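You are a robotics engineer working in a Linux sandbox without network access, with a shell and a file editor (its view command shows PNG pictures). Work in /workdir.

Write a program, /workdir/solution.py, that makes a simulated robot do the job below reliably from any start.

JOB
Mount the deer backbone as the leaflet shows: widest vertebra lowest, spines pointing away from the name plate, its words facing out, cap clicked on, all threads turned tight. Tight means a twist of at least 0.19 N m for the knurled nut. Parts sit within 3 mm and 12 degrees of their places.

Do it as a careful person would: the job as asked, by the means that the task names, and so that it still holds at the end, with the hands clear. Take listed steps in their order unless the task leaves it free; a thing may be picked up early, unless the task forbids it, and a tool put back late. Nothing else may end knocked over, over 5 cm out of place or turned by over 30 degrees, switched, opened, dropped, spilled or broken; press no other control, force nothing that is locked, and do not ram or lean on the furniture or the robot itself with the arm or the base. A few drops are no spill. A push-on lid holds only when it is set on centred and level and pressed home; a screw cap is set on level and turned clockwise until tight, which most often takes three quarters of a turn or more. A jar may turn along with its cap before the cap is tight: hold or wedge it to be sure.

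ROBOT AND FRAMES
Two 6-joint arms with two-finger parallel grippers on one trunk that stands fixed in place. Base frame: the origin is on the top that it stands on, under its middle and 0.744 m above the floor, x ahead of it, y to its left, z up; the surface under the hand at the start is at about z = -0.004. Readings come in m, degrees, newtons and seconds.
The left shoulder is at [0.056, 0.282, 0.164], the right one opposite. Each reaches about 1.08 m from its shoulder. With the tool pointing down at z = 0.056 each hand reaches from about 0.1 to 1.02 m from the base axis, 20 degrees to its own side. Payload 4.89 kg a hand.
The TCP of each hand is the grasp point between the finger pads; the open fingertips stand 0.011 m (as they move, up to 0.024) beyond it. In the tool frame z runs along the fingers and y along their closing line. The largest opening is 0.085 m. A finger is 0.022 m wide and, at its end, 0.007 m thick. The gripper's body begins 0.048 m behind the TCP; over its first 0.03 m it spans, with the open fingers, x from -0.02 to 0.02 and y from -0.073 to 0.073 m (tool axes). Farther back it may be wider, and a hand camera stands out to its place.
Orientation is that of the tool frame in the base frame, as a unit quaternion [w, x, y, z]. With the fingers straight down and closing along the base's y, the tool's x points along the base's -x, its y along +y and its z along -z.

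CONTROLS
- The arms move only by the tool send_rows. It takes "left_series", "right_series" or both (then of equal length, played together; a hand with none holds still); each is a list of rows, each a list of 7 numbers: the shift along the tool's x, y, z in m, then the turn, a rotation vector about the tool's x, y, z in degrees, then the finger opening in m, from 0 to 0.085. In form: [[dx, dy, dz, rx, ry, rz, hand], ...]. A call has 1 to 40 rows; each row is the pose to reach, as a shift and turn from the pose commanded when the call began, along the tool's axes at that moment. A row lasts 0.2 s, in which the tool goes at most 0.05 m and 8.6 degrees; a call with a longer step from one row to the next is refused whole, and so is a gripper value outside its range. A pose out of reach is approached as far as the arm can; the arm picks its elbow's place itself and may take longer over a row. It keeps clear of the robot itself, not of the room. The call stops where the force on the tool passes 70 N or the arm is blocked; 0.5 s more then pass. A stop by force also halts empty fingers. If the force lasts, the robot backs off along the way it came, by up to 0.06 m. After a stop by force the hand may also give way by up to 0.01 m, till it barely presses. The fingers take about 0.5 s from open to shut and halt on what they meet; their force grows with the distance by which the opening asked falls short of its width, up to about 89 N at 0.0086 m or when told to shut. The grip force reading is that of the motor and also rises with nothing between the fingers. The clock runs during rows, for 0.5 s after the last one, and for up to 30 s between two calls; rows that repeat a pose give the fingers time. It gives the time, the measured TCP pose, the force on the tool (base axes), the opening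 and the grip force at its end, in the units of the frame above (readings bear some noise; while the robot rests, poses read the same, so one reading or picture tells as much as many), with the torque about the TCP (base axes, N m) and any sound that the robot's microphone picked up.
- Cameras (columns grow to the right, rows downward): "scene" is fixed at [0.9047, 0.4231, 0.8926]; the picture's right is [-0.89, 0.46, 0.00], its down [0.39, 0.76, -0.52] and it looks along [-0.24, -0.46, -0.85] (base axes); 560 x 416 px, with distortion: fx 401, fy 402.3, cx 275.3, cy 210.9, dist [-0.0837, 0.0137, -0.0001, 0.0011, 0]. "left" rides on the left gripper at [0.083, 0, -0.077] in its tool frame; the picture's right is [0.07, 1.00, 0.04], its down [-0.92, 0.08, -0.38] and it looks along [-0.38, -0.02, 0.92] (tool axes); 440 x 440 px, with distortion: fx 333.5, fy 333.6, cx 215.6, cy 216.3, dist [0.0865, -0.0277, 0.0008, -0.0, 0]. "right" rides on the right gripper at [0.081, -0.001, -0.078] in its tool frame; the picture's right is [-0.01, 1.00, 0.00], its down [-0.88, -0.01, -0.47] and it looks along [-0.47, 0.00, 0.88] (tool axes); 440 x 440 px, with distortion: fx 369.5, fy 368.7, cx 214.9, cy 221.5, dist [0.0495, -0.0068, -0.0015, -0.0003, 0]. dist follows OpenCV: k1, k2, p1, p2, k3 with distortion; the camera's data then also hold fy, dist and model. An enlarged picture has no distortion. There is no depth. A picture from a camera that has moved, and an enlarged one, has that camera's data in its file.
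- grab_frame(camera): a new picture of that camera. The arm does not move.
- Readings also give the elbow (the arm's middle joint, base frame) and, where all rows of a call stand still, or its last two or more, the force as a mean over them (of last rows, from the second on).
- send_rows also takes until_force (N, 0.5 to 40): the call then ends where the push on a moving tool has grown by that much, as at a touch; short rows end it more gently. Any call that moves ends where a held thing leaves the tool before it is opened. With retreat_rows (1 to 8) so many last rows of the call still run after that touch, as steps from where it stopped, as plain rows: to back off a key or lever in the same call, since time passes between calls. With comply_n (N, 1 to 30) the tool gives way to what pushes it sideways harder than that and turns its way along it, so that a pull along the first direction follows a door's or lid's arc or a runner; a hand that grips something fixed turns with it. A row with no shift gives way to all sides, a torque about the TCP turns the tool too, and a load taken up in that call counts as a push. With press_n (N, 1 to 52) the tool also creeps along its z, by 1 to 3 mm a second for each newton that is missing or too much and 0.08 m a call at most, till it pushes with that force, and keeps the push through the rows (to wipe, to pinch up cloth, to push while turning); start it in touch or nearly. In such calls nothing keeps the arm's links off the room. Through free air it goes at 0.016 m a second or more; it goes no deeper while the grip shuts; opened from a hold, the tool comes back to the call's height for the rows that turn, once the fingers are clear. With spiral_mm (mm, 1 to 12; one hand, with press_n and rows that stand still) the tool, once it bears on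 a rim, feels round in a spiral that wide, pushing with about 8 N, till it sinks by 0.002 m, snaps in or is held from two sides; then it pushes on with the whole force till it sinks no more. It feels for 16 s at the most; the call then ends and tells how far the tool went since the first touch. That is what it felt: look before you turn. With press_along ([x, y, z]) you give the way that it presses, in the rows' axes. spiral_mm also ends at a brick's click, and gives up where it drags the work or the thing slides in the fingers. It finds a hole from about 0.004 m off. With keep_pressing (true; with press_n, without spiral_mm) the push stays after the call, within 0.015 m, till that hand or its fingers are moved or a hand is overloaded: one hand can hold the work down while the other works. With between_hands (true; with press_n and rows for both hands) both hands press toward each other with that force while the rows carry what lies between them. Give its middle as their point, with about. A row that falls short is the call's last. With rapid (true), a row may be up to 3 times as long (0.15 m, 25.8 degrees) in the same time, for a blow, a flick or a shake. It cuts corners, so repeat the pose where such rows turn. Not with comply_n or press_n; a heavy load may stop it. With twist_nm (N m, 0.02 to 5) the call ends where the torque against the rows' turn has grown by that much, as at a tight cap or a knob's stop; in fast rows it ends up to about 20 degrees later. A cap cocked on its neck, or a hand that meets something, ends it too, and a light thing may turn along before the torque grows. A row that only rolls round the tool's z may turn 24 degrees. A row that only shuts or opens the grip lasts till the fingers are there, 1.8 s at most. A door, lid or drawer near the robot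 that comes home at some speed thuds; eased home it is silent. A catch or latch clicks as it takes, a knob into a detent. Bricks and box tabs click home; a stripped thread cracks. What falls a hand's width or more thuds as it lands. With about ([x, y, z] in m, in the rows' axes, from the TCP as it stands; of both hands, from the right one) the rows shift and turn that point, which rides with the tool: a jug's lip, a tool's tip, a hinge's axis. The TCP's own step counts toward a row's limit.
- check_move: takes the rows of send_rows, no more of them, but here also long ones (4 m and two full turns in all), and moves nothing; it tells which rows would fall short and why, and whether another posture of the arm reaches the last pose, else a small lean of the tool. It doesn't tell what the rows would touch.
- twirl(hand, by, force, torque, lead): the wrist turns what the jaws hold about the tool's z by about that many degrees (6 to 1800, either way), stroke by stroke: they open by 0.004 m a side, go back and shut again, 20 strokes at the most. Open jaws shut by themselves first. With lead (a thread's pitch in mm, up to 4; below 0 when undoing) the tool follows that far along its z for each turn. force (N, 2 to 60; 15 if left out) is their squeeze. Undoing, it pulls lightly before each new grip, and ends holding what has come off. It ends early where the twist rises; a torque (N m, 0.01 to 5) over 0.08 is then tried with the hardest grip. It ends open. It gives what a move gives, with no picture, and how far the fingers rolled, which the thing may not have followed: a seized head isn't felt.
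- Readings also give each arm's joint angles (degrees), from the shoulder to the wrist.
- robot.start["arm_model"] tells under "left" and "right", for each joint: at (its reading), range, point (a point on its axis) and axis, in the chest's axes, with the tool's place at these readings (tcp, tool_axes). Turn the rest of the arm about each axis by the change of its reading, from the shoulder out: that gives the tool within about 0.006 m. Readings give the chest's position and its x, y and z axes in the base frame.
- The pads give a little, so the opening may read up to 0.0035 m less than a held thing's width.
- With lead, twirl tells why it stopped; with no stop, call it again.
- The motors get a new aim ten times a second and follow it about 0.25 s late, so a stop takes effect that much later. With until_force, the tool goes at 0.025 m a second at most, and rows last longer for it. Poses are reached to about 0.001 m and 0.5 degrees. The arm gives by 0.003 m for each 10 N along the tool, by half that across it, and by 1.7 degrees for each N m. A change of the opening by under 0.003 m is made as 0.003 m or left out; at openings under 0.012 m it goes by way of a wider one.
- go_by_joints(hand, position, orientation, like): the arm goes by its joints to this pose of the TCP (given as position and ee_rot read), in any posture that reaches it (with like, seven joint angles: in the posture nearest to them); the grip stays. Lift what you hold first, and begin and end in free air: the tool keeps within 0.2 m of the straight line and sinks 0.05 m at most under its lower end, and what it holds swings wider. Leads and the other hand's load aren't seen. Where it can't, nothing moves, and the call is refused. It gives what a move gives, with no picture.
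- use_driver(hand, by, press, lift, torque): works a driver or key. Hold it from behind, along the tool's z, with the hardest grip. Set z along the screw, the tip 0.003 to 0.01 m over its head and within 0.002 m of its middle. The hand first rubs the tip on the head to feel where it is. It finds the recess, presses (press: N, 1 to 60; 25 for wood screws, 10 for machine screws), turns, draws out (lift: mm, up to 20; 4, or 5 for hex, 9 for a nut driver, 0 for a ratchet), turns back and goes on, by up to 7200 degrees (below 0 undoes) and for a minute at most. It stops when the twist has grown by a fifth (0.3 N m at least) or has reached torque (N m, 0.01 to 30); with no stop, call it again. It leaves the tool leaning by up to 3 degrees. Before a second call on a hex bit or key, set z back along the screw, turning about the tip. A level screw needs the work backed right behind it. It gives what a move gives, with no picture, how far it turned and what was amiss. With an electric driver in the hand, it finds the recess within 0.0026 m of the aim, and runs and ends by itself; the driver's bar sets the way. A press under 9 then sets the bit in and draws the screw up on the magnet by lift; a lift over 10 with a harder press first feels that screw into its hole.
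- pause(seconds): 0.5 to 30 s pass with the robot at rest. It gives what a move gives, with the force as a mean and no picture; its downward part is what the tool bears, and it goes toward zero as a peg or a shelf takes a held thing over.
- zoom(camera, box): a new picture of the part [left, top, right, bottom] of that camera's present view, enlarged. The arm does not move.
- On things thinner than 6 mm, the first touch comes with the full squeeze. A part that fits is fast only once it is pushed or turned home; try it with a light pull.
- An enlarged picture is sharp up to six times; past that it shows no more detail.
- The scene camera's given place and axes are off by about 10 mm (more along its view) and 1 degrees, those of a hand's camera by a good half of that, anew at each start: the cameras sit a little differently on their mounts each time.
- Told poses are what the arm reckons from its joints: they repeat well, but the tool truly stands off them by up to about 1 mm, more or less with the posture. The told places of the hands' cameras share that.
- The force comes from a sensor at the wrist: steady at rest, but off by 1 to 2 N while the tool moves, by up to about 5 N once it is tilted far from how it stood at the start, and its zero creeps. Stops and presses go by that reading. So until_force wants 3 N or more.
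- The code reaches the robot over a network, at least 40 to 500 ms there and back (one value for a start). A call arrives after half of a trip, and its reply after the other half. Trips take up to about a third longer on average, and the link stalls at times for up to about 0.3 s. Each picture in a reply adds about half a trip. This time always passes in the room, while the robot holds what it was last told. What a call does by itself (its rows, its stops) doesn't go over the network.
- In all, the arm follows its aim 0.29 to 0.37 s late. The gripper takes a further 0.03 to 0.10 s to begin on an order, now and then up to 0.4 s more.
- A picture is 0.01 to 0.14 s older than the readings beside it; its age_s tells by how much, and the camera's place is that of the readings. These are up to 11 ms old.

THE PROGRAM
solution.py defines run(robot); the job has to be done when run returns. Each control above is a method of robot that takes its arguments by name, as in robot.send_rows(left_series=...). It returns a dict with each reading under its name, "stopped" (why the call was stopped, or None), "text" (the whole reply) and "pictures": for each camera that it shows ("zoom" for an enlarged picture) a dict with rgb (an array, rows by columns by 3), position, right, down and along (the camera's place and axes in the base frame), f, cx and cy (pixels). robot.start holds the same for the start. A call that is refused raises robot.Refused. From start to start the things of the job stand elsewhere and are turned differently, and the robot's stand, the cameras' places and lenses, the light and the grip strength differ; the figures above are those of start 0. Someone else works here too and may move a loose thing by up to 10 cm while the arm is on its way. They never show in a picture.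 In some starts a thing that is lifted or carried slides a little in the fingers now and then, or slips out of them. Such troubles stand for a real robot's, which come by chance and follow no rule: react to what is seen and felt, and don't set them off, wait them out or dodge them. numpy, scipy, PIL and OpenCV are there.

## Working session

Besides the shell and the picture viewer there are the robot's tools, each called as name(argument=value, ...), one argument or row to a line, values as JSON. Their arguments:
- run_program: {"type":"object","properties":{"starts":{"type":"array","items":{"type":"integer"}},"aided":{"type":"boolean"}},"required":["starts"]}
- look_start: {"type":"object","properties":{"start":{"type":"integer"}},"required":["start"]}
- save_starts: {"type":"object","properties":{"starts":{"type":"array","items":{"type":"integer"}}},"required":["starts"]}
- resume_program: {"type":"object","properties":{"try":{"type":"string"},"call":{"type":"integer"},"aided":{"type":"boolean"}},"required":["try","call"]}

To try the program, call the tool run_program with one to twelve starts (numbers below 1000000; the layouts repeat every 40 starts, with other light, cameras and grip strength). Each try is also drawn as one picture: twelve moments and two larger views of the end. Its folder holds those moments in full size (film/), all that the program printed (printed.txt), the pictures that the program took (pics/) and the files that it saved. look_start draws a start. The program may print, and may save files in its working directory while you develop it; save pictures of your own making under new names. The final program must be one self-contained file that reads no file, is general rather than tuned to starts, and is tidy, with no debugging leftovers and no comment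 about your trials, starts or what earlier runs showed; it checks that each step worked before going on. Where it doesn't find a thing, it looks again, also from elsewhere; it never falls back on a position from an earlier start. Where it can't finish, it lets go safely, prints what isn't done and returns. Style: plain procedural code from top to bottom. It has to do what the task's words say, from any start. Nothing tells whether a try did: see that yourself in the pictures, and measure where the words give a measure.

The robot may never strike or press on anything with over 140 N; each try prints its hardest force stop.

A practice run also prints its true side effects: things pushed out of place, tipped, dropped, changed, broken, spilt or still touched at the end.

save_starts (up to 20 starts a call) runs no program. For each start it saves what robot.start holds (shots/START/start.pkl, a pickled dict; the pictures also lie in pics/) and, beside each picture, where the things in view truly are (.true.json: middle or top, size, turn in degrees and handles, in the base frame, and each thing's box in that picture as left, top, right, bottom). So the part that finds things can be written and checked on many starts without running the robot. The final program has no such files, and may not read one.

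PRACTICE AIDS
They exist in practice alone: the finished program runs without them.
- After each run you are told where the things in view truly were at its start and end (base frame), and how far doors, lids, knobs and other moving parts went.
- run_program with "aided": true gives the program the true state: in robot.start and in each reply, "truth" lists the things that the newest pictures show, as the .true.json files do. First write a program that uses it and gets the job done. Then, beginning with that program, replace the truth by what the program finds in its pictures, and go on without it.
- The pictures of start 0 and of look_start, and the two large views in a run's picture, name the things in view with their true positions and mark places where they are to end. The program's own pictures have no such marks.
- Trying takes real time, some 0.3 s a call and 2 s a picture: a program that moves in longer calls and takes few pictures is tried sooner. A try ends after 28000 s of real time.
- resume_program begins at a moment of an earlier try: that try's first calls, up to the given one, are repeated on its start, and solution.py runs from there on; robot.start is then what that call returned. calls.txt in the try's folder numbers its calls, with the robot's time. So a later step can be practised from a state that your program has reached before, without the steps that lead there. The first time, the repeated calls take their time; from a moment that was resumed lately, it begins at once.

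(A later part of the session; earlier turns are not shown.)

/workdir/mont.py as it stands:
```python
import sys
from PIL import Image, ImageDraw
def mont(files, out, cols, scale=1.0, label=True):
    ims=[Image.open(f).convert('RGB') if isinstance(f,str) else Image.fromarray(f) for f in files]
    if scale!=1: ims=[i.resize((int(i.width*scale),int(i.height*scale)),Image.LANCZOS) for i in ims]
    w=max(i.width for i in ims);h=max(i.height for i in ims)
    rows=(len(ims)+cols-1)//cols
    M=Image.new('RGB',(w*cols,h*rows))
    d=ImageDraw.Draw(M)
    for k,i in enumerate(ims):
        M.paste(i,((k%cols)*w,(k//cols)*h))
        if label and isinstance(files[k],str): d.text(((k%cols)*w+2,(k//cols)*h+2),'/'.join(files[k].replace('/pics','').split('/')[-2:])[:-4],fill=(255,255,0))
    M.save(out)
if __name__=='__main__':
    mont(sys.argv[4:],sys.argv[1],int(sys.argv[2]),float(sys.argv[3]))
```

```bash
cd /workdir; D=$(ls -d runs/* | tail -1); sed -e 's/ rot=\[[^]]*\]//' -e 's/stop= \[\]//' -e 's/the force on the tool changed.*the c//' $D/printed.txt | cut -c1-300; F=($(ls $D/pics/*.png | grep -v scene)); python3 mont.py tmp/a.png 4 0.8 ${F[@]}
```

```text
left t=240.3 p=[0.4169 0.1258 0.33  ] err=[-0.1 -0.2  0. ] F=[-0.3, 0.4, 0.5] T=[-0.09, -0.04, -0.01] gap=0.0446 gf=0.1 
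left t=242.6 p=[0.4165 0.1262 0.032 ] err=[-0.5  0.2  0. ] F=[-0.5, 0.2, 1.0] T=[-0.04, -0.06, 0.01] gap=0.0446 gf=0.0 
left t=243.9 p=[0.4165 0.1262 0.032 ] err=[-0.5  0.2  0. ] F=[-0.4, 0.2, 1.2] T=[-0.02, -0.05, 0.0] gap=0.0277 gf=31.9 
left t=246.3 p=[0.4165 0.1263 0.3298] err=[-0.5  0.3 -0.2] F=[-0.1, 0.3, -0.5] T=[-0.04, 0.0, -0.01] gap=0.0277 gf=32.5 
left t=248.2 p=[ 0.494  -0.0594  0.3293] err=[ 0.  -0.4 -0.7] F=[0.0, -0.2, -0.2] T=[0.01, 0.01, 0.0] gap=0.0277 gf=31.6 
left t=249.3 p=[ 0.4938 -0.0593  0.2874] err=[-0.2 -0.3 -0.6] F=[-0.4, -0.1, 0.2] T=[0.02, -0.05, 0.0] gap=0.0277 gf=32.2 
left t=251.4 p=[ 0.4942 -0.0584  0.2605] err=[0.2 0.6 4.5] F=[0.0, -0.3, 1.7] T=[0.04, -0.04, 0.01] gap=0.0277 gf=31.8 stop=stopped in row 1 (left hand):  []
roll 200.9 t=254.0 p=[ 0.4941 -0.0593  0.2605] j=-165.0 F=[-0.5, 0.6, 0.7] T=[-0.5, 0.1, 0.03] gap=0.0277 gf=31.6 None None
left t=255.1 p=[ 0.494  -0.0592  0.2602] err=[-0.2 -0.8  0.2] F=[-0.7, 0.2, 0.5] T=[-0.04, -0.1, 0.01] gap=0.0364 gf=0.0 
roll -330.0 t=258.8 p=[ 0.4939 -0.059   0.2605] j=164.8 F=[-0.6, -0.2, 0.1] T=[0.01, -0.09, 0.01] gap=0.0364 gf=0.2 None None
left t=259.9 p=[ 0.4941 -0.059   0.2606] err=[-0.1 -0.6  0.6] F=[-0.3, 0.1, 0.5] T=[-0.01, -0.08, 0.01] gap=0.0277 gf=34.4 
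roll 329.9 t=263.8 p=[ 0.4943 -0.059   0.2598] j=-164.8 F=[0.2, -0.9, 0.4] T=[0.03, -0.06, 0.04] gap=0.0277 gf=34.0 None None
left t=264.9 p=[ 0.4943 -0.059   0.2598] err=[ 0.1 -0.6  0.6] F=[-0.4, -0.3, 0.1] T=[0.04, -0.06, 0.02] gap=0.0364 gf=0.1 
roll -330.0 t=268.4 p=[ 0.4944 -0.0589  0.2593] j=165.0 F=[-0.7, 0.6, 0.5] T=[-0.09, -0.11, 0.0] gap=0.0364 gf=0.0 None None
left t=269.5 p=[ 0.4943 -0.059   0.2595] err=[ 0.1 -0.6  0.3] F=[-0.6, 0.7, 0.5] T=[-0.27, 0.03, -0.01] gap=0.0277 gf=34.4 
roll 330.0 t=273.0 p=[ 0.4942 -0.0589  0.2586] j=-165.1 F=[-0.1, -0.2, 0.6] T=[-0.02, -0.03, 0.03] gap=0.0277 gf=34.1 None None
left t=274.2 p=[ 0.4941 -0.059   0.2585] err=[-0.1 -0.6  0.2] F=[-0.4, -0.2, 0.5] T=[0.02, -0.05, 0.01] gap=0.0364 gf=0.4 
roll -330.0 t=277.7 p=[ 0.4944 -0.0588  0.2579] j=165.1 F=[-0.2, -0.3, 0.2] T=[0.03, -0.03, 0.01] gap=0.0364 gf=0.1 None None
left t=278.8 p=[ 0.4943 -0.0587  0.2581] err=[ 0.1 -0.3 -0.2] F=[-0.4, -0.2, 0.4] T=[0.02, -0.04, 0.0] gap=0.0277 gf=34.5 
roll 330.1 t=282.3 p=[ 0.4944 -0.0587  0.2574] j=-165.1 F=[-0.1, 0.0, 0.5] T=[-0.04, -0.05, 0.03] gap=0.0277 gf=34.6 None None
left t=283.5 p=[ 0.4943 -0.0587  0.2574] err=[ 0.1 -0.3 -0.1] F=[-0.4, 0.4, 0.5] T=[-0.05, -0.06, 0.01] gap=0.0364 gf=0.5 
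roll -330.0 t=287.0 p=[ 0.4943 -0.0585  0.2573] j=165.1 F=[-0.5, 0.3, 0.3] T=[-0.05, -0.07, 0.01] gap=0.0364 gf=0.4 None None
left t=288.1 p=[ 0.4941 -0.0586  0.2575] err=[-0.1 -0.2 -0. ] F=[-0.5, -0.1, 0.2] T=[0.0, -0.05, 0.0] gap=0.0277 gf=34.2 
roll 330.1 t=292.5 p=[ 0.4944 -0.059   0.2569] j=-164.9 F=[-0.6, 0.1, 0.3] T=[-0.04, -0.1, 0.03] gap=0.0277 gf=34.1 None None
left t=293.7 p=[ 0.4944 -0.0589  0.2569] err=[ 0.2 -0.5  0.2] F=[-0.6, 0.3, 0.3] T=[-0.04, -0.09, 0.0] gap=0.0364 gf=0.1 
roll -330.0 t=297.2 p=[ 0.4941 -0.0588  0.2564] j=164.8 F=[-0.5, -0.2, 0.5] T=[0.04, -0.07, 0.01] gap=0.0364 gf=0.0 None None
left t=298.3 p=[ 0.494  -0.0587  0.2566] err=[-0.2 -0.3 -0.1] F=[-0.4, 0.0, 0.5] T=[0.02, -0.04, 0.01] gap=0.0277 gf=34.0 
roll 329.8 t=302.3 p=[ 0.494  -0.0589  0.2557] j=-164.8 F=[-0.5, -0.1, 0.6] T=[0.04, -0.06, 0.04] gap=0.0277 gf=34.8 None None
left t=303.4 p=[ 0.494  -0.0589  0.2557] err=[-0.2 -0.5 -0.2] F=[-0.4, -0.4, 0.6] T=[0.06, -0.07, 0.01] gap=0.0364 gf=0.1 
roll -330.0 t=306.9 p=[ 0.494  -0.0589  0.2556] j=165.1 F=[-0.3, 0.5, 0.6] T=[-0.06, -0.05, 0.01] gap=0.0364 gf=0.6 None None
left t=308.1 p=[ 0.4939 -0.0588  0.2557] err=[-0.3 -0.4 -0.2] F=[-0.3, 0.6, 0.5] T=[-0.06, -0.04, 0.01] gap=0.0277 gf=34.4 
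roll 330.1 t=312.0 p=[ 0.4937 -0.0587  0.2551] j=-164.9 F=[-0.5, 0.6, 0.6] T=[0.0, -0.05, 0.03] gap=0.0277 gf=34.3 None None
left t=313.1 p=[ 0.4938 -0.0587  0.2551] err=[-0.4 -0.3  0.1] F=[-0.4, 0.1, 0.7] T=[-0.01, -0.06, 0.02] gap=0.0364 gf=0.1 
roll -330.0 t=316.6 p=[ 0.4938 -0.0587  0.2548] j=165.0 F=[-0.2, 0.0, 0.6] T=[0.01, -0.04, 0.01] gap=0.0364 gf=0.1 None None
left t=317.7 p=[ 0.4937 -0.0586  0.2549] err=[-0.5 -0.2 -0.1] F=[-0.4, 0.2, 0.7] T=[0.0, -0.06, 0.02] gap=0.0277 gf=34.1 
roll 327.2 t=322.6 p=[ 0.4938 -0.0586  0.2542] j=-162.3 F=[-0.4, 0.6, 0.1] T=[-0.05, -0.06, -0.1] gap=0.0277 gf=34.4 stopped in row 14 (left hand): the torque grew by the amount asked; the commanded pose is now the measured one None
   TRUTH [('knurl', [0.494, -0.059, 0.234], -79.0, 0, [0.227, 0.241]), ('slate', [0.494, -0.059, 0.131], -167.0, 0, [0.005, 0.256])]
left t=323.9 p=[ 0.4938 -0.0586  0.2542] err=[-0.4 -0.2 -0. ] F=[-0.4, 0.2, 0.0] T=[-0.03, -0.05, 0.02] gap=0.0364 gf=0.1 
roll -262.2 t=326.8 p=[ 0.4939 -0.0587  0.2541] j=100.1 F=[-0.2, 0.0, 0.5] T=[0.0, -0.02, 0.02] gap=0.0364 gf=0.1 None None
left t=327.9 p=[ 0.4937 -0.0585  0.2541] err=[-0.5 -0.1 -0.1] F=[-0.6, 0.5, 0.6] T=[-0.03, -0.03, 0.01] gap=0.0274 gf=51.9 
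roll 2.0 t=328.8 p=[ 0.4937 -0.0585  0.2541] j=98.4 F=[-0.3, 0.1, 0.5] T=[0.01, -0.02, 0.13] gap=0.0274 gf=51.7 None None
roll 2.0 t=329.7 p=[ 0.4937 -0.0585  0.2541] j=96.4 F=[-0.4, 0.1, 0.4] T=[-0.01, -0.05, 0.14] gap=0.0274 gf=52.1 None None
roll 2.0 t=330.6 p=[ 0.4937 -0.0585  0.2541] j=94.5 F=[-0.8, 0.1, 0.5] T=[0.0, -0.09, 0.17] gap=0.0274 gf=52.0 None None
roll 2.0 t=331.6 p=[ 0.4937 -0.0585  0.2541] j=92.3 F=[-0.3, 0.0, 0.1] T=[-0.01, -0.04, 0.19] gap=0.0274 gf=52.1 None None
roll 2.0 t=332.5 p=[ 0.4937 -0.0585  0.2541] j=90.5 F=[-0.8, -0.1, 0.2] T=[0.02, -0.1, 0.18] gap=0.0274 gf=51.8 None None
roll 2.0 t=333.4 p=[ 0.4937 -0.0585  0.2541] j=88.5 F=[-0.2, 0.0, 0.5] T=[0.0, -0.01, 0.21] gap=0.0274 gf=52.4 None None
roll 2.0 t=334.3 p=[ 0.4937 -0.0585  0.2541] j=86.5 F=[-0.7, 0.0, -0.1] T=[0.0, -0.08, 0.22] gap=0.0274 gf=51.9 None None
roll 2.0 t=335.2 p=[ 0.4937 -0.0585  0.2541] j=84.2 F=[-0.6, 0.0, 0.3] T=[0.02, -0.08, 0.17] gap=0.0274 gf=52.0 None None
roll 2.0 t=336.2 p=[ 0.4937 -0.0585  0.2541] j=82.4 F=[-0.4, 0.2, 0.1] T=[-0.01, -0.03, 0.2] gap=0.0274 gf=52.1 None None
roll 2.0 t=337.1 p=[ 0.4937 -0.0584  0.2541] j=80.4 F=[-0.1, 0.2, 0.5] T=[0.01, -0.01, 0.18] gap=0.0274 gf=52.1 None None
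roll 2.0 t=338.0 p=[ 0.4937 -0.0584  0.2541] j=78.4 F=[-0.6, 0.2, 0.2] T=[0.02, -0.06, 0.21] gap=0.0274 gf=51.8 None None
roll 2.0 t=338.9 p=[ 0.4937 -0.0584  0.2541] j=76.5 F=[-0.4, 0.4, 1.0] T=[-0.04, -0.03, 0.18] gap=0.0274 gf=51.7 None None
roll 2.0 t=339.8 p=[ 0.4937 -0.0584  0.2541] j=74.1 F=[-0.5, 0.1, 0.8] T=[-0.04, -0.04, 0.18] gap=0.0274 gf=51.5 None None
roll 2.0 t=340.8 p=[ 0.4937 -0.0584  0.2541] j=72.4 F=[-0.4, 0.1, 0.6] T=[0.0, -0.06, 0.22] gap=0.0274 gf=52.1 None None
roll 2.0 t=341.7 p=[ 0.4937 -0.0584  0.2541] j=70.6 F=[-0.9, -0.2, 0.4] T=[0.03, -0.1, 0.2] gap=0.0274 gf=51.9 None None
roll 2.0 t=342.6 p=[ 0.4937 -0.0583  0.2541] j=68.2 F=[-0.2, 0.1, 0.0] T=[0.01, 0.0, 0.17] gap=0.0274 gf=51.8 None None
roll 2.0 t=343.5 p=[ 0.4937 -0.0583  0.2541] j=66.5 F=[-0.6, -0.2, 0.2] T=[0.03, -0.07, 0.2] gap=0.0274 gf=51.0 None None
roll 2.0 t=344.6 p=[ 0.4937 -0.0583  0.2541] j=64.4 F=[-0.5, -0.7, 0.1] T=[0.11, -0.04, 0.22] gap=0.0274 gf=52.0 None None
roll 2.0 t=345.5 p=[ 0.4937 -0.0583  0.2541] j=62.5 F=[-0.1, -0.5, 0.7] T=[0.05, 0.02, 0.18] gap=0.0274 gf=52.2 None None
roll 2.0 t=346.5 p=[ 0.4937 -0.0583  0.2541] j=60.1 F=[0.3, -0.1, 0.5] T=[0.02, 0.05, 0.19] gap=0.0274 gf=52.2 None None
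roll 2.0 t=347.4 p=[ 0.4937 -0.0582  0.2541] j=58.3 F=[-0.8, -0.1, 1.0] T=[0.04, -0.09, 0.16] gap=0.0274 gf=52.3 None None
roll 2.0 t=348.3 p=[ 0.4937 -0.0582  0.2541] j=56.5 F=[-0.3, 0.0, 0.3] T=[0.03, -0.04, 0.17] gap=0.0274 gf=52.7 None None
roll 2.0 t=349.2 p=[ 0.4937 -0.0582  0.2541] j=54.5 F=[-0.4, 0.1, 0.6] T=[0.0, -0.04, 0.21] gap=0.0274 gf=51.9 None None
roll 2.0 t=350.1 p=[ 0.4937 -0.0582  0.2541] j=52.5 F=[-0.6, -0.1, 0.5] T=[0.01, -0.09, 0.16] gap=0.0274 gf=52.4 None None
roll 2.0 t=351.1 p=[ 0.4937 -0.0582  0.2541] j=50.1 F=[-0.7, 1.0, 0.0] T=[-0.11, -0.1, 0.16] gap=0.0274 gf=52.4 None None
   TRUTH [('knurl', [0.494, -0.059, 0.234], -128.0, 0, [0.227, 0.241]), ('slate', [0.494, -0.059, 0.131], 162.0, 0, [0.005, 0.256])]
left t=352.3 p=[ 0.4937 -0.0582  0.254 ] err=[-0.5  0.2 -0.2] F=[-0.5, 0.9, 0.1] T=[-0.12, -0.08, 0.01] gap=0.04 gf=0.1 
left t=353.5 p=[ 0.4936 -0.0593  0.33  ] err=[-0.4 -0.3  0. ] F=[-0.6, -0.3, 0.1] T=[0.05, -0.08, -0.01] gap=0.04 gf=0.1 
left t=357.2 p=[0.4352 0.2929 0.3298] err=[-0.6 -0.1 -0.2] F=[-0.1, -0.1, 0.4] T=[0.02, -0.03, 0.01] gap=0.0299 gf=0.1 
left t=359.8 p=[0.4337 0.2922 0.0397] err=[-2.1 -0.8 -0.3] F=[-0.5, -0.1, 0.9] T=[0.01, -0.07, 0.02] gap=0.022 gf=0.1 
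left t=361.9 p=[0.4344 0.2928 0.0289] err=[-1.4 -0.2  8.9] F=[-0.6, 0.2, 0.9] T=[-0.04, -0.05, 0.01] gap=0.022 gf=0.0 stop=stopped in row 8 (left hand):  []
left t=362.8 p=[0.4342 0.293  0.0299] err=[-0.2  0.2 -0.5] F=[-0.3, 0.3, 0.2] T=[-0.04, -0.05, 0.01] gap=0.022 gf=0.1 
left t=364.8 p=[0.4342 0.2925 0.0309] err=[-0.2 -0.3  0.5] F=[-0.5, 0.0, 0.4] T=[0.0, -0.07, 0.0] gap=0.0144 gf=51.9 
left t=367.2 p=[0.4336 0.2928 0.3305] err=[-2.2 -0.2  0.5] F=[-0.2, 0.3, 0.1] T=[-0.05, -0.04, 0.0] gap=0.0144 gf=52.4 
left t=370.1 p=[0.5487 0.1502 0.3305] err=[-1.3  0.2  0.5] F=[-5.9, 1.5, 3.0] T=[0.05, -0.33, 0.24] gap=0.0144 gf=52.4 
left t=372.1 p=[ 0.4791 -0.049   0.3306] err=[-0.8 -0.2  0.6] F=[-10.7, 0.9, 4.4] T=[0.39, 0.5, 0.76] gap=0.0144 gf=51.9 
left t=373.2 p=[ 0.4794 -0.0493  0.2719] err=[-0.5 -0.5 -0.1] F=[-10.9, 1.5, 5.0] T=[0.44, 0.57, 0.74] gap=0.0144 gf=52.6 
   TRUTH [('acorn', [0.494, -0.06, 0.27], -172.0, 4, [0.26, 0.28]), ('slate', [0.494, -0.059, 0.131], 162.0, 0, [0.005, 0.256])]
left t=375.9 p=[ 0.4794 -0.0483  0.2666] err=[-0.5  0.5 20.6] F=[-11.1, 2.1, 5.4] T=[0.44, 0.54, 0.78] gap=0.0144 gf=52.7 stop=stopped in row 9 (left hand):  []
   TRUTH [('acorn', [0.494, -0.059, 0.264], -172.0, 4, [0.255, 0.274]), ('slate', [0.494, -0.059, 0.131], 162.0, 0, [0.005, 0.256])]
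left t=377.1 p=[ 0.4797 -0.0485  0.2668] err=[ 0.3 -0.2  1.2] F=[-13.1, 2.3, 7.8] T=[0.45, 0.57, 0.82] gap=0.0144 gf=52.2 
left t=378.1 p=[ 0.4795 -0.0483  0.2665] err=[0.1 0.  1.9] F=[-13.5, 2.9, 9.4] T=[0.43, 0.55, 0.8] gap=0.0144 gf=53.2 
left t=379.0 p=[ 0.4794 -0.0481  0.2662] err=[0.  0.2 2.6] F=[-13.7, 3.2, 9.4] T=[0.43, 0.54, 0.79] gap=0.0144 gf=52.2 
left t=379.9 p=[ 0.4796 -0.0483  0.2629] err=[0.2 0.  0.3] F=[-13.2, 2.5, 5.5] T=[0.45, 0.57, 0.8] gap=0.0144 gf=52.0 
left t=380.8 p=[ 0.4795 -0.0488  0.2615] err=[ 0.1 -0.5 -0.1] F=[-11.1, 1.3, 4.8] T=[0.44, 0.55, 0.81] gap=0.0144 gf=51.3 
left t=381.8 p=[ 0.4795 -0.0488  0.2606] err=[ 0.1 -0.5  0. ] F=[-10.8, 1.1, 5.0] T=[0.43, 0.52, 0.78] gap=0.0144 gf=51.6 
left t=382.7 p=[ 0.4794 -0.0487  0.2605] err=[ 0.  -0.4  0.9] F=[-10.6, 1.1, 7.3] T=[0.39, 0.47, 0.75] gap=0.0144 gf=52.1 
left t=383.6 p=[ 0.4794 -0.0487  0.2605] err=[ 0.  -0.4  1.9] F=[-10.6, 1.0, 7.7] T=[0.41, 0.49, 0.76] gap=0.0144 gf=52.1 
left t=384.6 p=[ 0.4794 -0.0487  0.2604] err=[ 0.  -0.4  2.8] F=[-10.7, 0.9, 10.3] T=[0.39, 0.47, 0.78] gap=0.0144 gf=51.7 
left t=385.5 p=[ 0.4793 -0.0487  0.2604] err=[-0.1 -0.4  3.8] F=[-10.6, 1.1, 12.6] T=[0.37, 0.45, 0.76] gap=0.0144 gf=51.7 
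left t=386.4 p=[ 0.4792 -0.0486  0.2603] err=[-0.2 -0.3  4.7] F=[-10.0, 0.8, 14.8] T=[0.36, 0.43, 0.76] gap=0.0144 gf=52.6 
left t=387.3 p=[ 0.4795 -0.0487  0.2602] err=[ 0.1 -0.4  5.6] F=[-11.8, 1.6, 16.6] T=[0.34, 0.41, 0.78] gap=0.0144 gf=52.0 
left t=388.2 p=[ 0.4793 -0.0485  0.2601] err=[-0.1 -0.2  6.5] F=[-10.0, 0.9, 19.1] T=[0.32, 0.39, 0.73] gap=0.0144 gf=52.1 
left t=389.1 p=[ 0.4795 -0.0486  0.2601] err=[ 0.1 -0.3  7.5] F=[-11.6, 1.2, 21.2] T=[0.3, 0.36, 0.79] gap=0.0144 gf=51.8 
   TRUTH [('acorn', [0.494, -0.06, 0.258], -172.0, 4, [0.248, 0.268]), ('slate', [0.495, -0.06, 0.131], 162.0, 0, [0.005, 0.256])]
left t=390.2 p=[ 0.4796 -0.0486  0.2605] err=[0.1 0.  0.4] F=[-10.2, 0.7, 6.7] T=[0.44, 0.53, 0.75] gap=0.0144 gf=51.9 
left t=391.3 p=[ 0.4795 -0.0486  0.2605] err=[0.  0.  0.4] F=[-10.6, 1.1, 5.2] T=[0.46, 0.57, 0.74] gap=0.0353 gf=0.1 
left t=392.6 p=[ 0.4799 -0.0491  0.3306] err=[-0.  -0.3  0.6] F=[-10.5, 0.8, 4.0] T=[0.36, 0.44, 0.75] gap=0.0353 gf=0.1 
left t=395.3 p=[0.5509 0.1493 0.3304] err=[ 0.9 -0.7  0.4] F=[-3.2, 0.4, 1.7] T=[-0.06, -0.32, -0.01] gap=0.0353 gf=0.1 
   TRUTH [('acorn', [0.495, -0.06, 0.258], -174.0, 0, [0.249, 0.267]), ('slate', [0.495, -0.06, 0.131], 162.0, 0, [0.005, 0.256]), ('knurl', [0.495, -0.06, 0.234], -128.0, 0, [0.227, 0.241])]
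left t=397.5 p=[0.615  0.0772 0.101 ] err=[ 1.3 -1.3  0.2] F=[-2.9, 0.9, 2.4] T=[-0.17, -0.23, -0.08] gap=0.0698 gf=0.0 
left t=400.6 p=[0.6154 0.077  0.0414] err=[ 1.7 -1.5  0.6] F=[-2.6, 0.8, 1.9] T=[-0.15, -0.24, -0.07] gap=0.0698 gf=0.0 
left t=402.0 p=[0.6153 0.077  0.0417] err=[ 1.6 -1.5  0.9] F=[-2.9, 0.6, 2.8] T=[-0.14, -0.29, -0.06] gap=0.0587 gf=33.9 
left t=403.5 p=[0.6153 0.077  0.1211] err=[ 1.6 -1.5  0.3] F=[-2.6, 0.1, 0.5] T=[-0.04, -0.29, -0.06] gap=0.0587 gf=33.6 
left t=407.5 p=[0.5261 0.0315 0.1109] err=[ 1.  -1.2  0.1] F=[-0.9, 0.1, 0.8] T=[0.08, -0.13, 0.06] gap=0.0587 gf=33.7 
left t=408.6 p=[ 0.5106 -0.0157  0.0814] err=[ 0.9 -0.9  0.6] F=[-1.3, 0.6, 1.2] T=[0.04, -0.21, 0.09] gap=0.0587 gf=33.6 
   TRUTH [('name ', [0.509, -0.02, 0.059], 162.0, 1, [0.043, 0.075])]
left t=410.9 p=[ 0.5113 -0.0162  0.0728] err=[ 1.6 -1.4 22. ] F=[-0.7, 0.0, 1.7] T=[0.02, -0.2, 0.08] gap=0.0587 gf=33.7 stop=stopped in row 8 (left hand):  []
   TRUTH [('name ', [0.51, -0.021, 0.051], 162.0, 1, [0.035, 0.067])]
left t=412.2 p=[ 0.5111 -0.0162  0.0728] err=[-0.2  0.   1. ] F=[-1.4, 0.3, 3.3] T=[0.0, -0.19, 0.07] gap=0.0587 gf=33.3 
left t=413.1 p=[ 0.5113 -0.0163  0.0727] err=[ 0.  -0.1  1.9] F=[-2.2, 0.5, 5.5] T=[-0.01, -0.23, 0.06] gap=0.0587 gf=33.8 
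left t=414.0 p=[ 0.5112 -0.0162  0.0726] err=[-0.1  0.   2.8] F=[-1.2, -0.5, 7.1] T=[-0.03, -0.33, 0.07] gap=0.0587 gf=33.6 
left t=414.9 p=[ 0.5116 -0.0163  0.0726] err=[ 0.3 -0.1  3.8] F=[-3.2, 0.9, 10.2] T=[-0.05, -0.29, 0.05] gap=0.0587 gf=34.3 
left t=415.8 p=[ 0.5115 -0.0162  0.0724] err=[0.2 0.  4.6] F=[-2.4, 0.0, 11.6] T=[-0.12, -0.4, 0.05] gap=0.0587 gf=33.7 
left t=416.8 p=[ 0.5116 -0.0162  0.0724] err=[0.3 0.  5.6] F=[-2.2, -0.2, 11.9] T=[-0.08, -0.4, 0.06] gap=0.0587 gf=34.0 
left t=417.7 p=[ 0.5116 -0.0161  0.0724] err=[0.3 0.1 6.6] F=[-2.8, 0.2, 14.2] T=[-0.12, -0.44, 0.06] gap=0.0587 gf=34.2 
left t=418.6 p=[ 0.5117 -0.0161  0.0723] err=[0.4 0.1 7.5] F=[-3.3, 0.2, 16.7] T=[-0.13, -0.47, 0.05] gap=0.0587 gf=34.0 
   TRUTH [('name ', [0.511, -0.021, 0.05], 162.0, 1, [0.034, 0.067])]
left t=419.6 p=[ 0.5111 -0.0157  0.0728] err=[-0.6  0.4  0.5] F=[-0.8, -0.2, 2.9] T=[0.04, -0.26, 0.1] gap=0.0587 gf=33.7 
left t=420.8 p=[ 0.511  -0.0157  0.0728] err=[-0.7  0.4  0.5] F=[-1.2, 0.4, 0.8] T=[0.01, -0.18, 0.09] gap=0.072 gf=0.1 
left t=421.9 p=[0.5279 0.0428 0.1207] err=[-0.3  0.6 -0.1] F=[-1.1, -0.2, 0.8] T=[0.1, -0.18, 0.07] gap=0.072 gf=0.0 
left t=425.6 p=[0.5507 0.2493 0.3308] err=[ 0.7 -0.7  0.8] F=[0.0, 0.1, 0.0] T=[-0.03, -0.02, 0.01] gap=0.072 gf=0.2 
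   TRUTH [('name ', [0.512, -0.021, 0.047], 162.0, 8, [0.027, 0.067]), ('slate', [0.495, -0.06, 0.131], 162.0, 0, [0.005, 0.256]), ('acorn', [0.495, -0.06, 0.258], -174.0, 0, [0.249, 0.267]), ('knurl', [0.495, -0.06, 0.234], -128.0, 0, [0.227, 0.241])]
```

View /workdir/tmp/a.png

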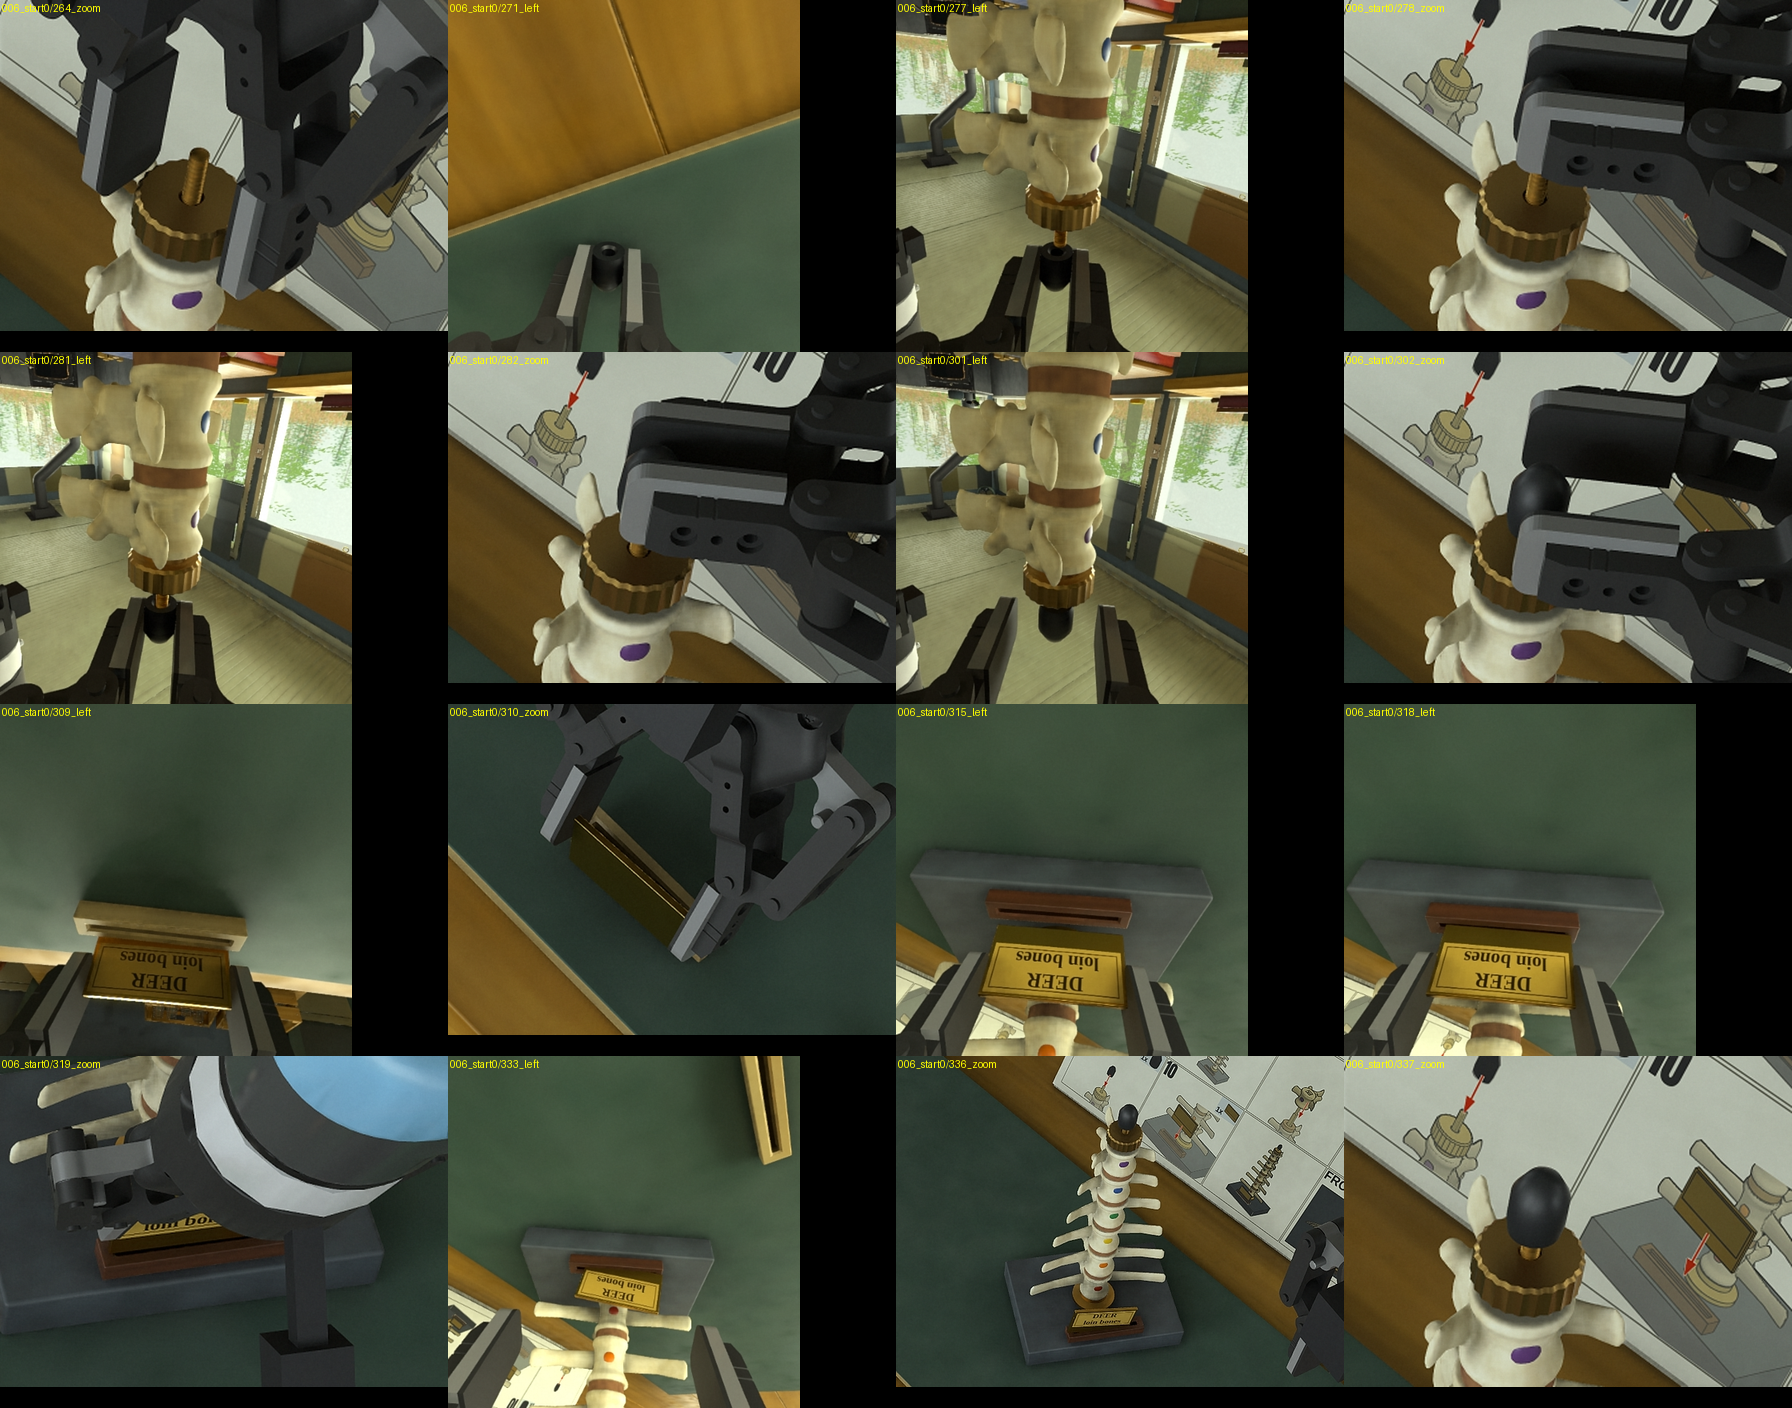

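```bash
cd /workdir
python3 - <<'EOF'
import pickle, numpy as np, json
for s in (0,1,6,12,18):
    st=pickle.load(open(f'shots/{s}/start.pkl','rb'))
    for h in ('left','right'):
        m=st['arm_model'][h]; P=np.array(m['point']); A=np.array(m['axis']); n=A[1]
        d=np.diff(np.vstack([P,m['tcp']]),axis=0)
        print(s,h,st['chest position'],P[0],'lat',(d@n).round(4),'inplane',np.linalg.norm(d-np.outer(d@n,n),axis=1).round(4))
    for h in ('left','right'):
        p=st['pictures'][h]; print('   ',h,p['f'],p['rgb'].shape,p['along'],(p['position']-st[h+'_position']).round(4),p['dist'],p['model'])
A=[]
for s in range(20):
    try: st=pickle.load(open(f'shots/{s}/start.pkl','rb'))
    except: continue
    from scipy.spatial.transform import Rotation as Rot
    for h in ('left','right'):
        p=st['pictures'][h]; q=st[h+'_ee_rot']; R=Rot.from_quat(q[1:]+q[:1]).as_matrix()
        A.append([*(R.T@(p['position']-st[h+'_position'])),*(R.T@p['along']),p['f'],p['rgb'].shape[0],p['rgb'].shape[1],p['dist'][0]])
np.set_printoptions(precision=4,suppress=True,linewidth=150);A=np.array(A);print(A.min(0));print(A.max(0))
EOF
```

```text
0 left [-0.0002, -0.0, 0.1641] [0.06 0.42 0.  ] lat [-0.1381  0.      0.131   0.     -0.127  -0.0004 -0.0006] inplane [0.     0.     0.425  0.3919 0.     0.1415 0.142 ]
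0 right [-0.0002, -0.0, 0.1641] [ 0.06 -0.42  0.  ] lat [ 1.38e-01  0.00e+00 -1.31e-01 -0.00e+00  1.27e-01  1.00e-04  1.00e-04] inplane [0.     0.     0.4251 0.392  0.     0.1414 0.1421]
    left 333.5 (440, 440, 3) [ 0.3809 -0.0186 -0.9244] [-0.0833 -0.0009  0.0769] [ 0.0865 -0.0277  0.0008 -0.      0.    ] radial
    right 369.5 (440, 440, 3) [ 0.4706 -0.003  -0.8823] [-0.0807 -0.0009  0.0801] [ 0.0495 -0.0068 -0.0015 -0.0003  0.    ] radial
1 left [0.0001, -0.0001, 0.1641] [0.06 0.42 0.  ] lat [-1.380e-01  0.000e+00  1.309e-01  0.000e+00 -1.271e-01 -1.000e-04
 -1.000e-04] inplane [0.     0.     0.4251 0.3919 0.     0.1415 0.142 ]
1 right [0.0001, -0.0001, 0.1641] [ 0.06 -0.42  0.  ] lat [ 1.38e-01  0.00e+00 -1.31e-01 -1.00e-04  1.27e-01 -0.00e+00  0.00e+00] inplane [1.000e-04 0.000e+00 4.250e-01 3.920e-01 0.000e+00 1.414e-01 1.420e-01]
    left 350.1 (440, 440, 3) [ 0.4616  0.0611 -0.885 ] [-0.0817  0.002   0.0757] [ 0.0787 -0.026   0.0011 -0.0011  0.    ] radial
    right 361.4 (440, 440, 3) [ 0.4976  0.0327 -0.8668] [-0.0752  0.0054  0.0776] [ 0.0339 -0.0098 -0.0019  0.0015  0.    ] radial
6 left [-0.0001, 0.0002, 0.164] [0.06 0.42 0.  ] lat [-1.38e-01  0.00e+00  1.31e-01  0.00e+00 -1.27e-01 -1.00e-04 -0.00e+00] inplane [1.000e-04 0.000e+00 4.250e-01 3.920e-01 1.000e-04 1.414e-01 1.420e-01]
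6 right [-0.0001, 0.0002, 0.164] [ 0.06 -0.42  0.  ] lat [ 1.380e-01  0.000e+00 -1.311e-01  0.000e+00  1.270e-01  0.000e+00
 -1.000e-04] inplane [0.     0.     0.4251 0.392  0.     0.1414 0.1421]
    left 396.5 (440, 440, 3) [ 0.403  -0.0374 -0.9144] [-0.0833 -0.005   0.0774] [ 0.0435 -0.0203  0.0012  0.0002  0.    ] radial
    right 360.4 (440, 440, 3) [ 0.4709 -0.0238 -0.8818] [-0.079  -0.001   0.0759] [ 0.0872 -0.0286 -0.0012 -0.0011  0.    ] radial
12 left [0.0001, 0.0, 0.164] [0.06 0.42 0.  ] lat [-1.38e-01  0.00e+00  1.31e-01  1.00e-04 -1.27e-01 -1.00e-04  0.00e+00] inplane [0.000e+00 0.000e+00 4.251e-01 3.919e-01 1.000e-04 1.413e-01 1.421e-01]
12 right [0.0001, 0.0, 0.164] [ 0.06 -0.42  0.  ] lat [ 1.38e-01  0.00e+00 -1.31e-01  0.00e+00  1.27e-01 -0.00e+00  1.00e-04] inplane [0.     0.     0.425  0.392  0.     0.1414 0.1421]
    left 367.3 (440, 440, 3) [ 0.3575  0.0673 -0.9314] [-0.0782 -0.0042  0.075 ] [ 0.0357  0.0035 -0.0021 -0.0012  0.    ] radial
    right 395.2 (440, 440, 3) [ 0.3911  0.0636 -0.9182] [-0.0814  0.0053  0.0767] [ 0.0835 -0.0328  0.001   0.0001  0.    ] radial
18 left [0.0001, 0.0, 0.164] [0.06 0.42 0.  ] lat [-1.380e-01  0.000e+00  1.309e-01  0.000e+00 -1.270e-01  0.000e+00
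  1.000e-04] inplane [0.     0.     0.4251 0.3919 0.     0.1415 0.142 ]
18 right [0.0001, 0.0, 0.164] [ 0.06 -0.42  0.  ] lat [ 1.38e-01  0.00e+00 -1.31e-01 -0.00e+00  1.27e-01  1.00e-04 -1.00e-04] inplane [0.     0.     0.4251 0.3921 0.     0.1414 0.142 ]
    left 339.7 (440, 440, 3) [ 0.3512 -0.0174 -0.9362] [-0.0792 -0.0051  0.0759] [0.0198 0.0057 0.0007 0.0009 0.    ] radial
    right 366.5 (440, 440, 3) [ 0.4207 -0.0402 -0.9063] [-0.0791  0.0031  0.077 ] [ 0.0832 -0.012  -0.0011  0.0012  0.    ] radial
[  0.0751  -0.0062  -0.0804  -0.5011  -0.0657   0.8646 310.6    440.     440.       0.0198]
[  0.0864   0.0054  -0.0725  -0.3512   0.0673   0.9362 396.5    440.     440.       0.0957]
```

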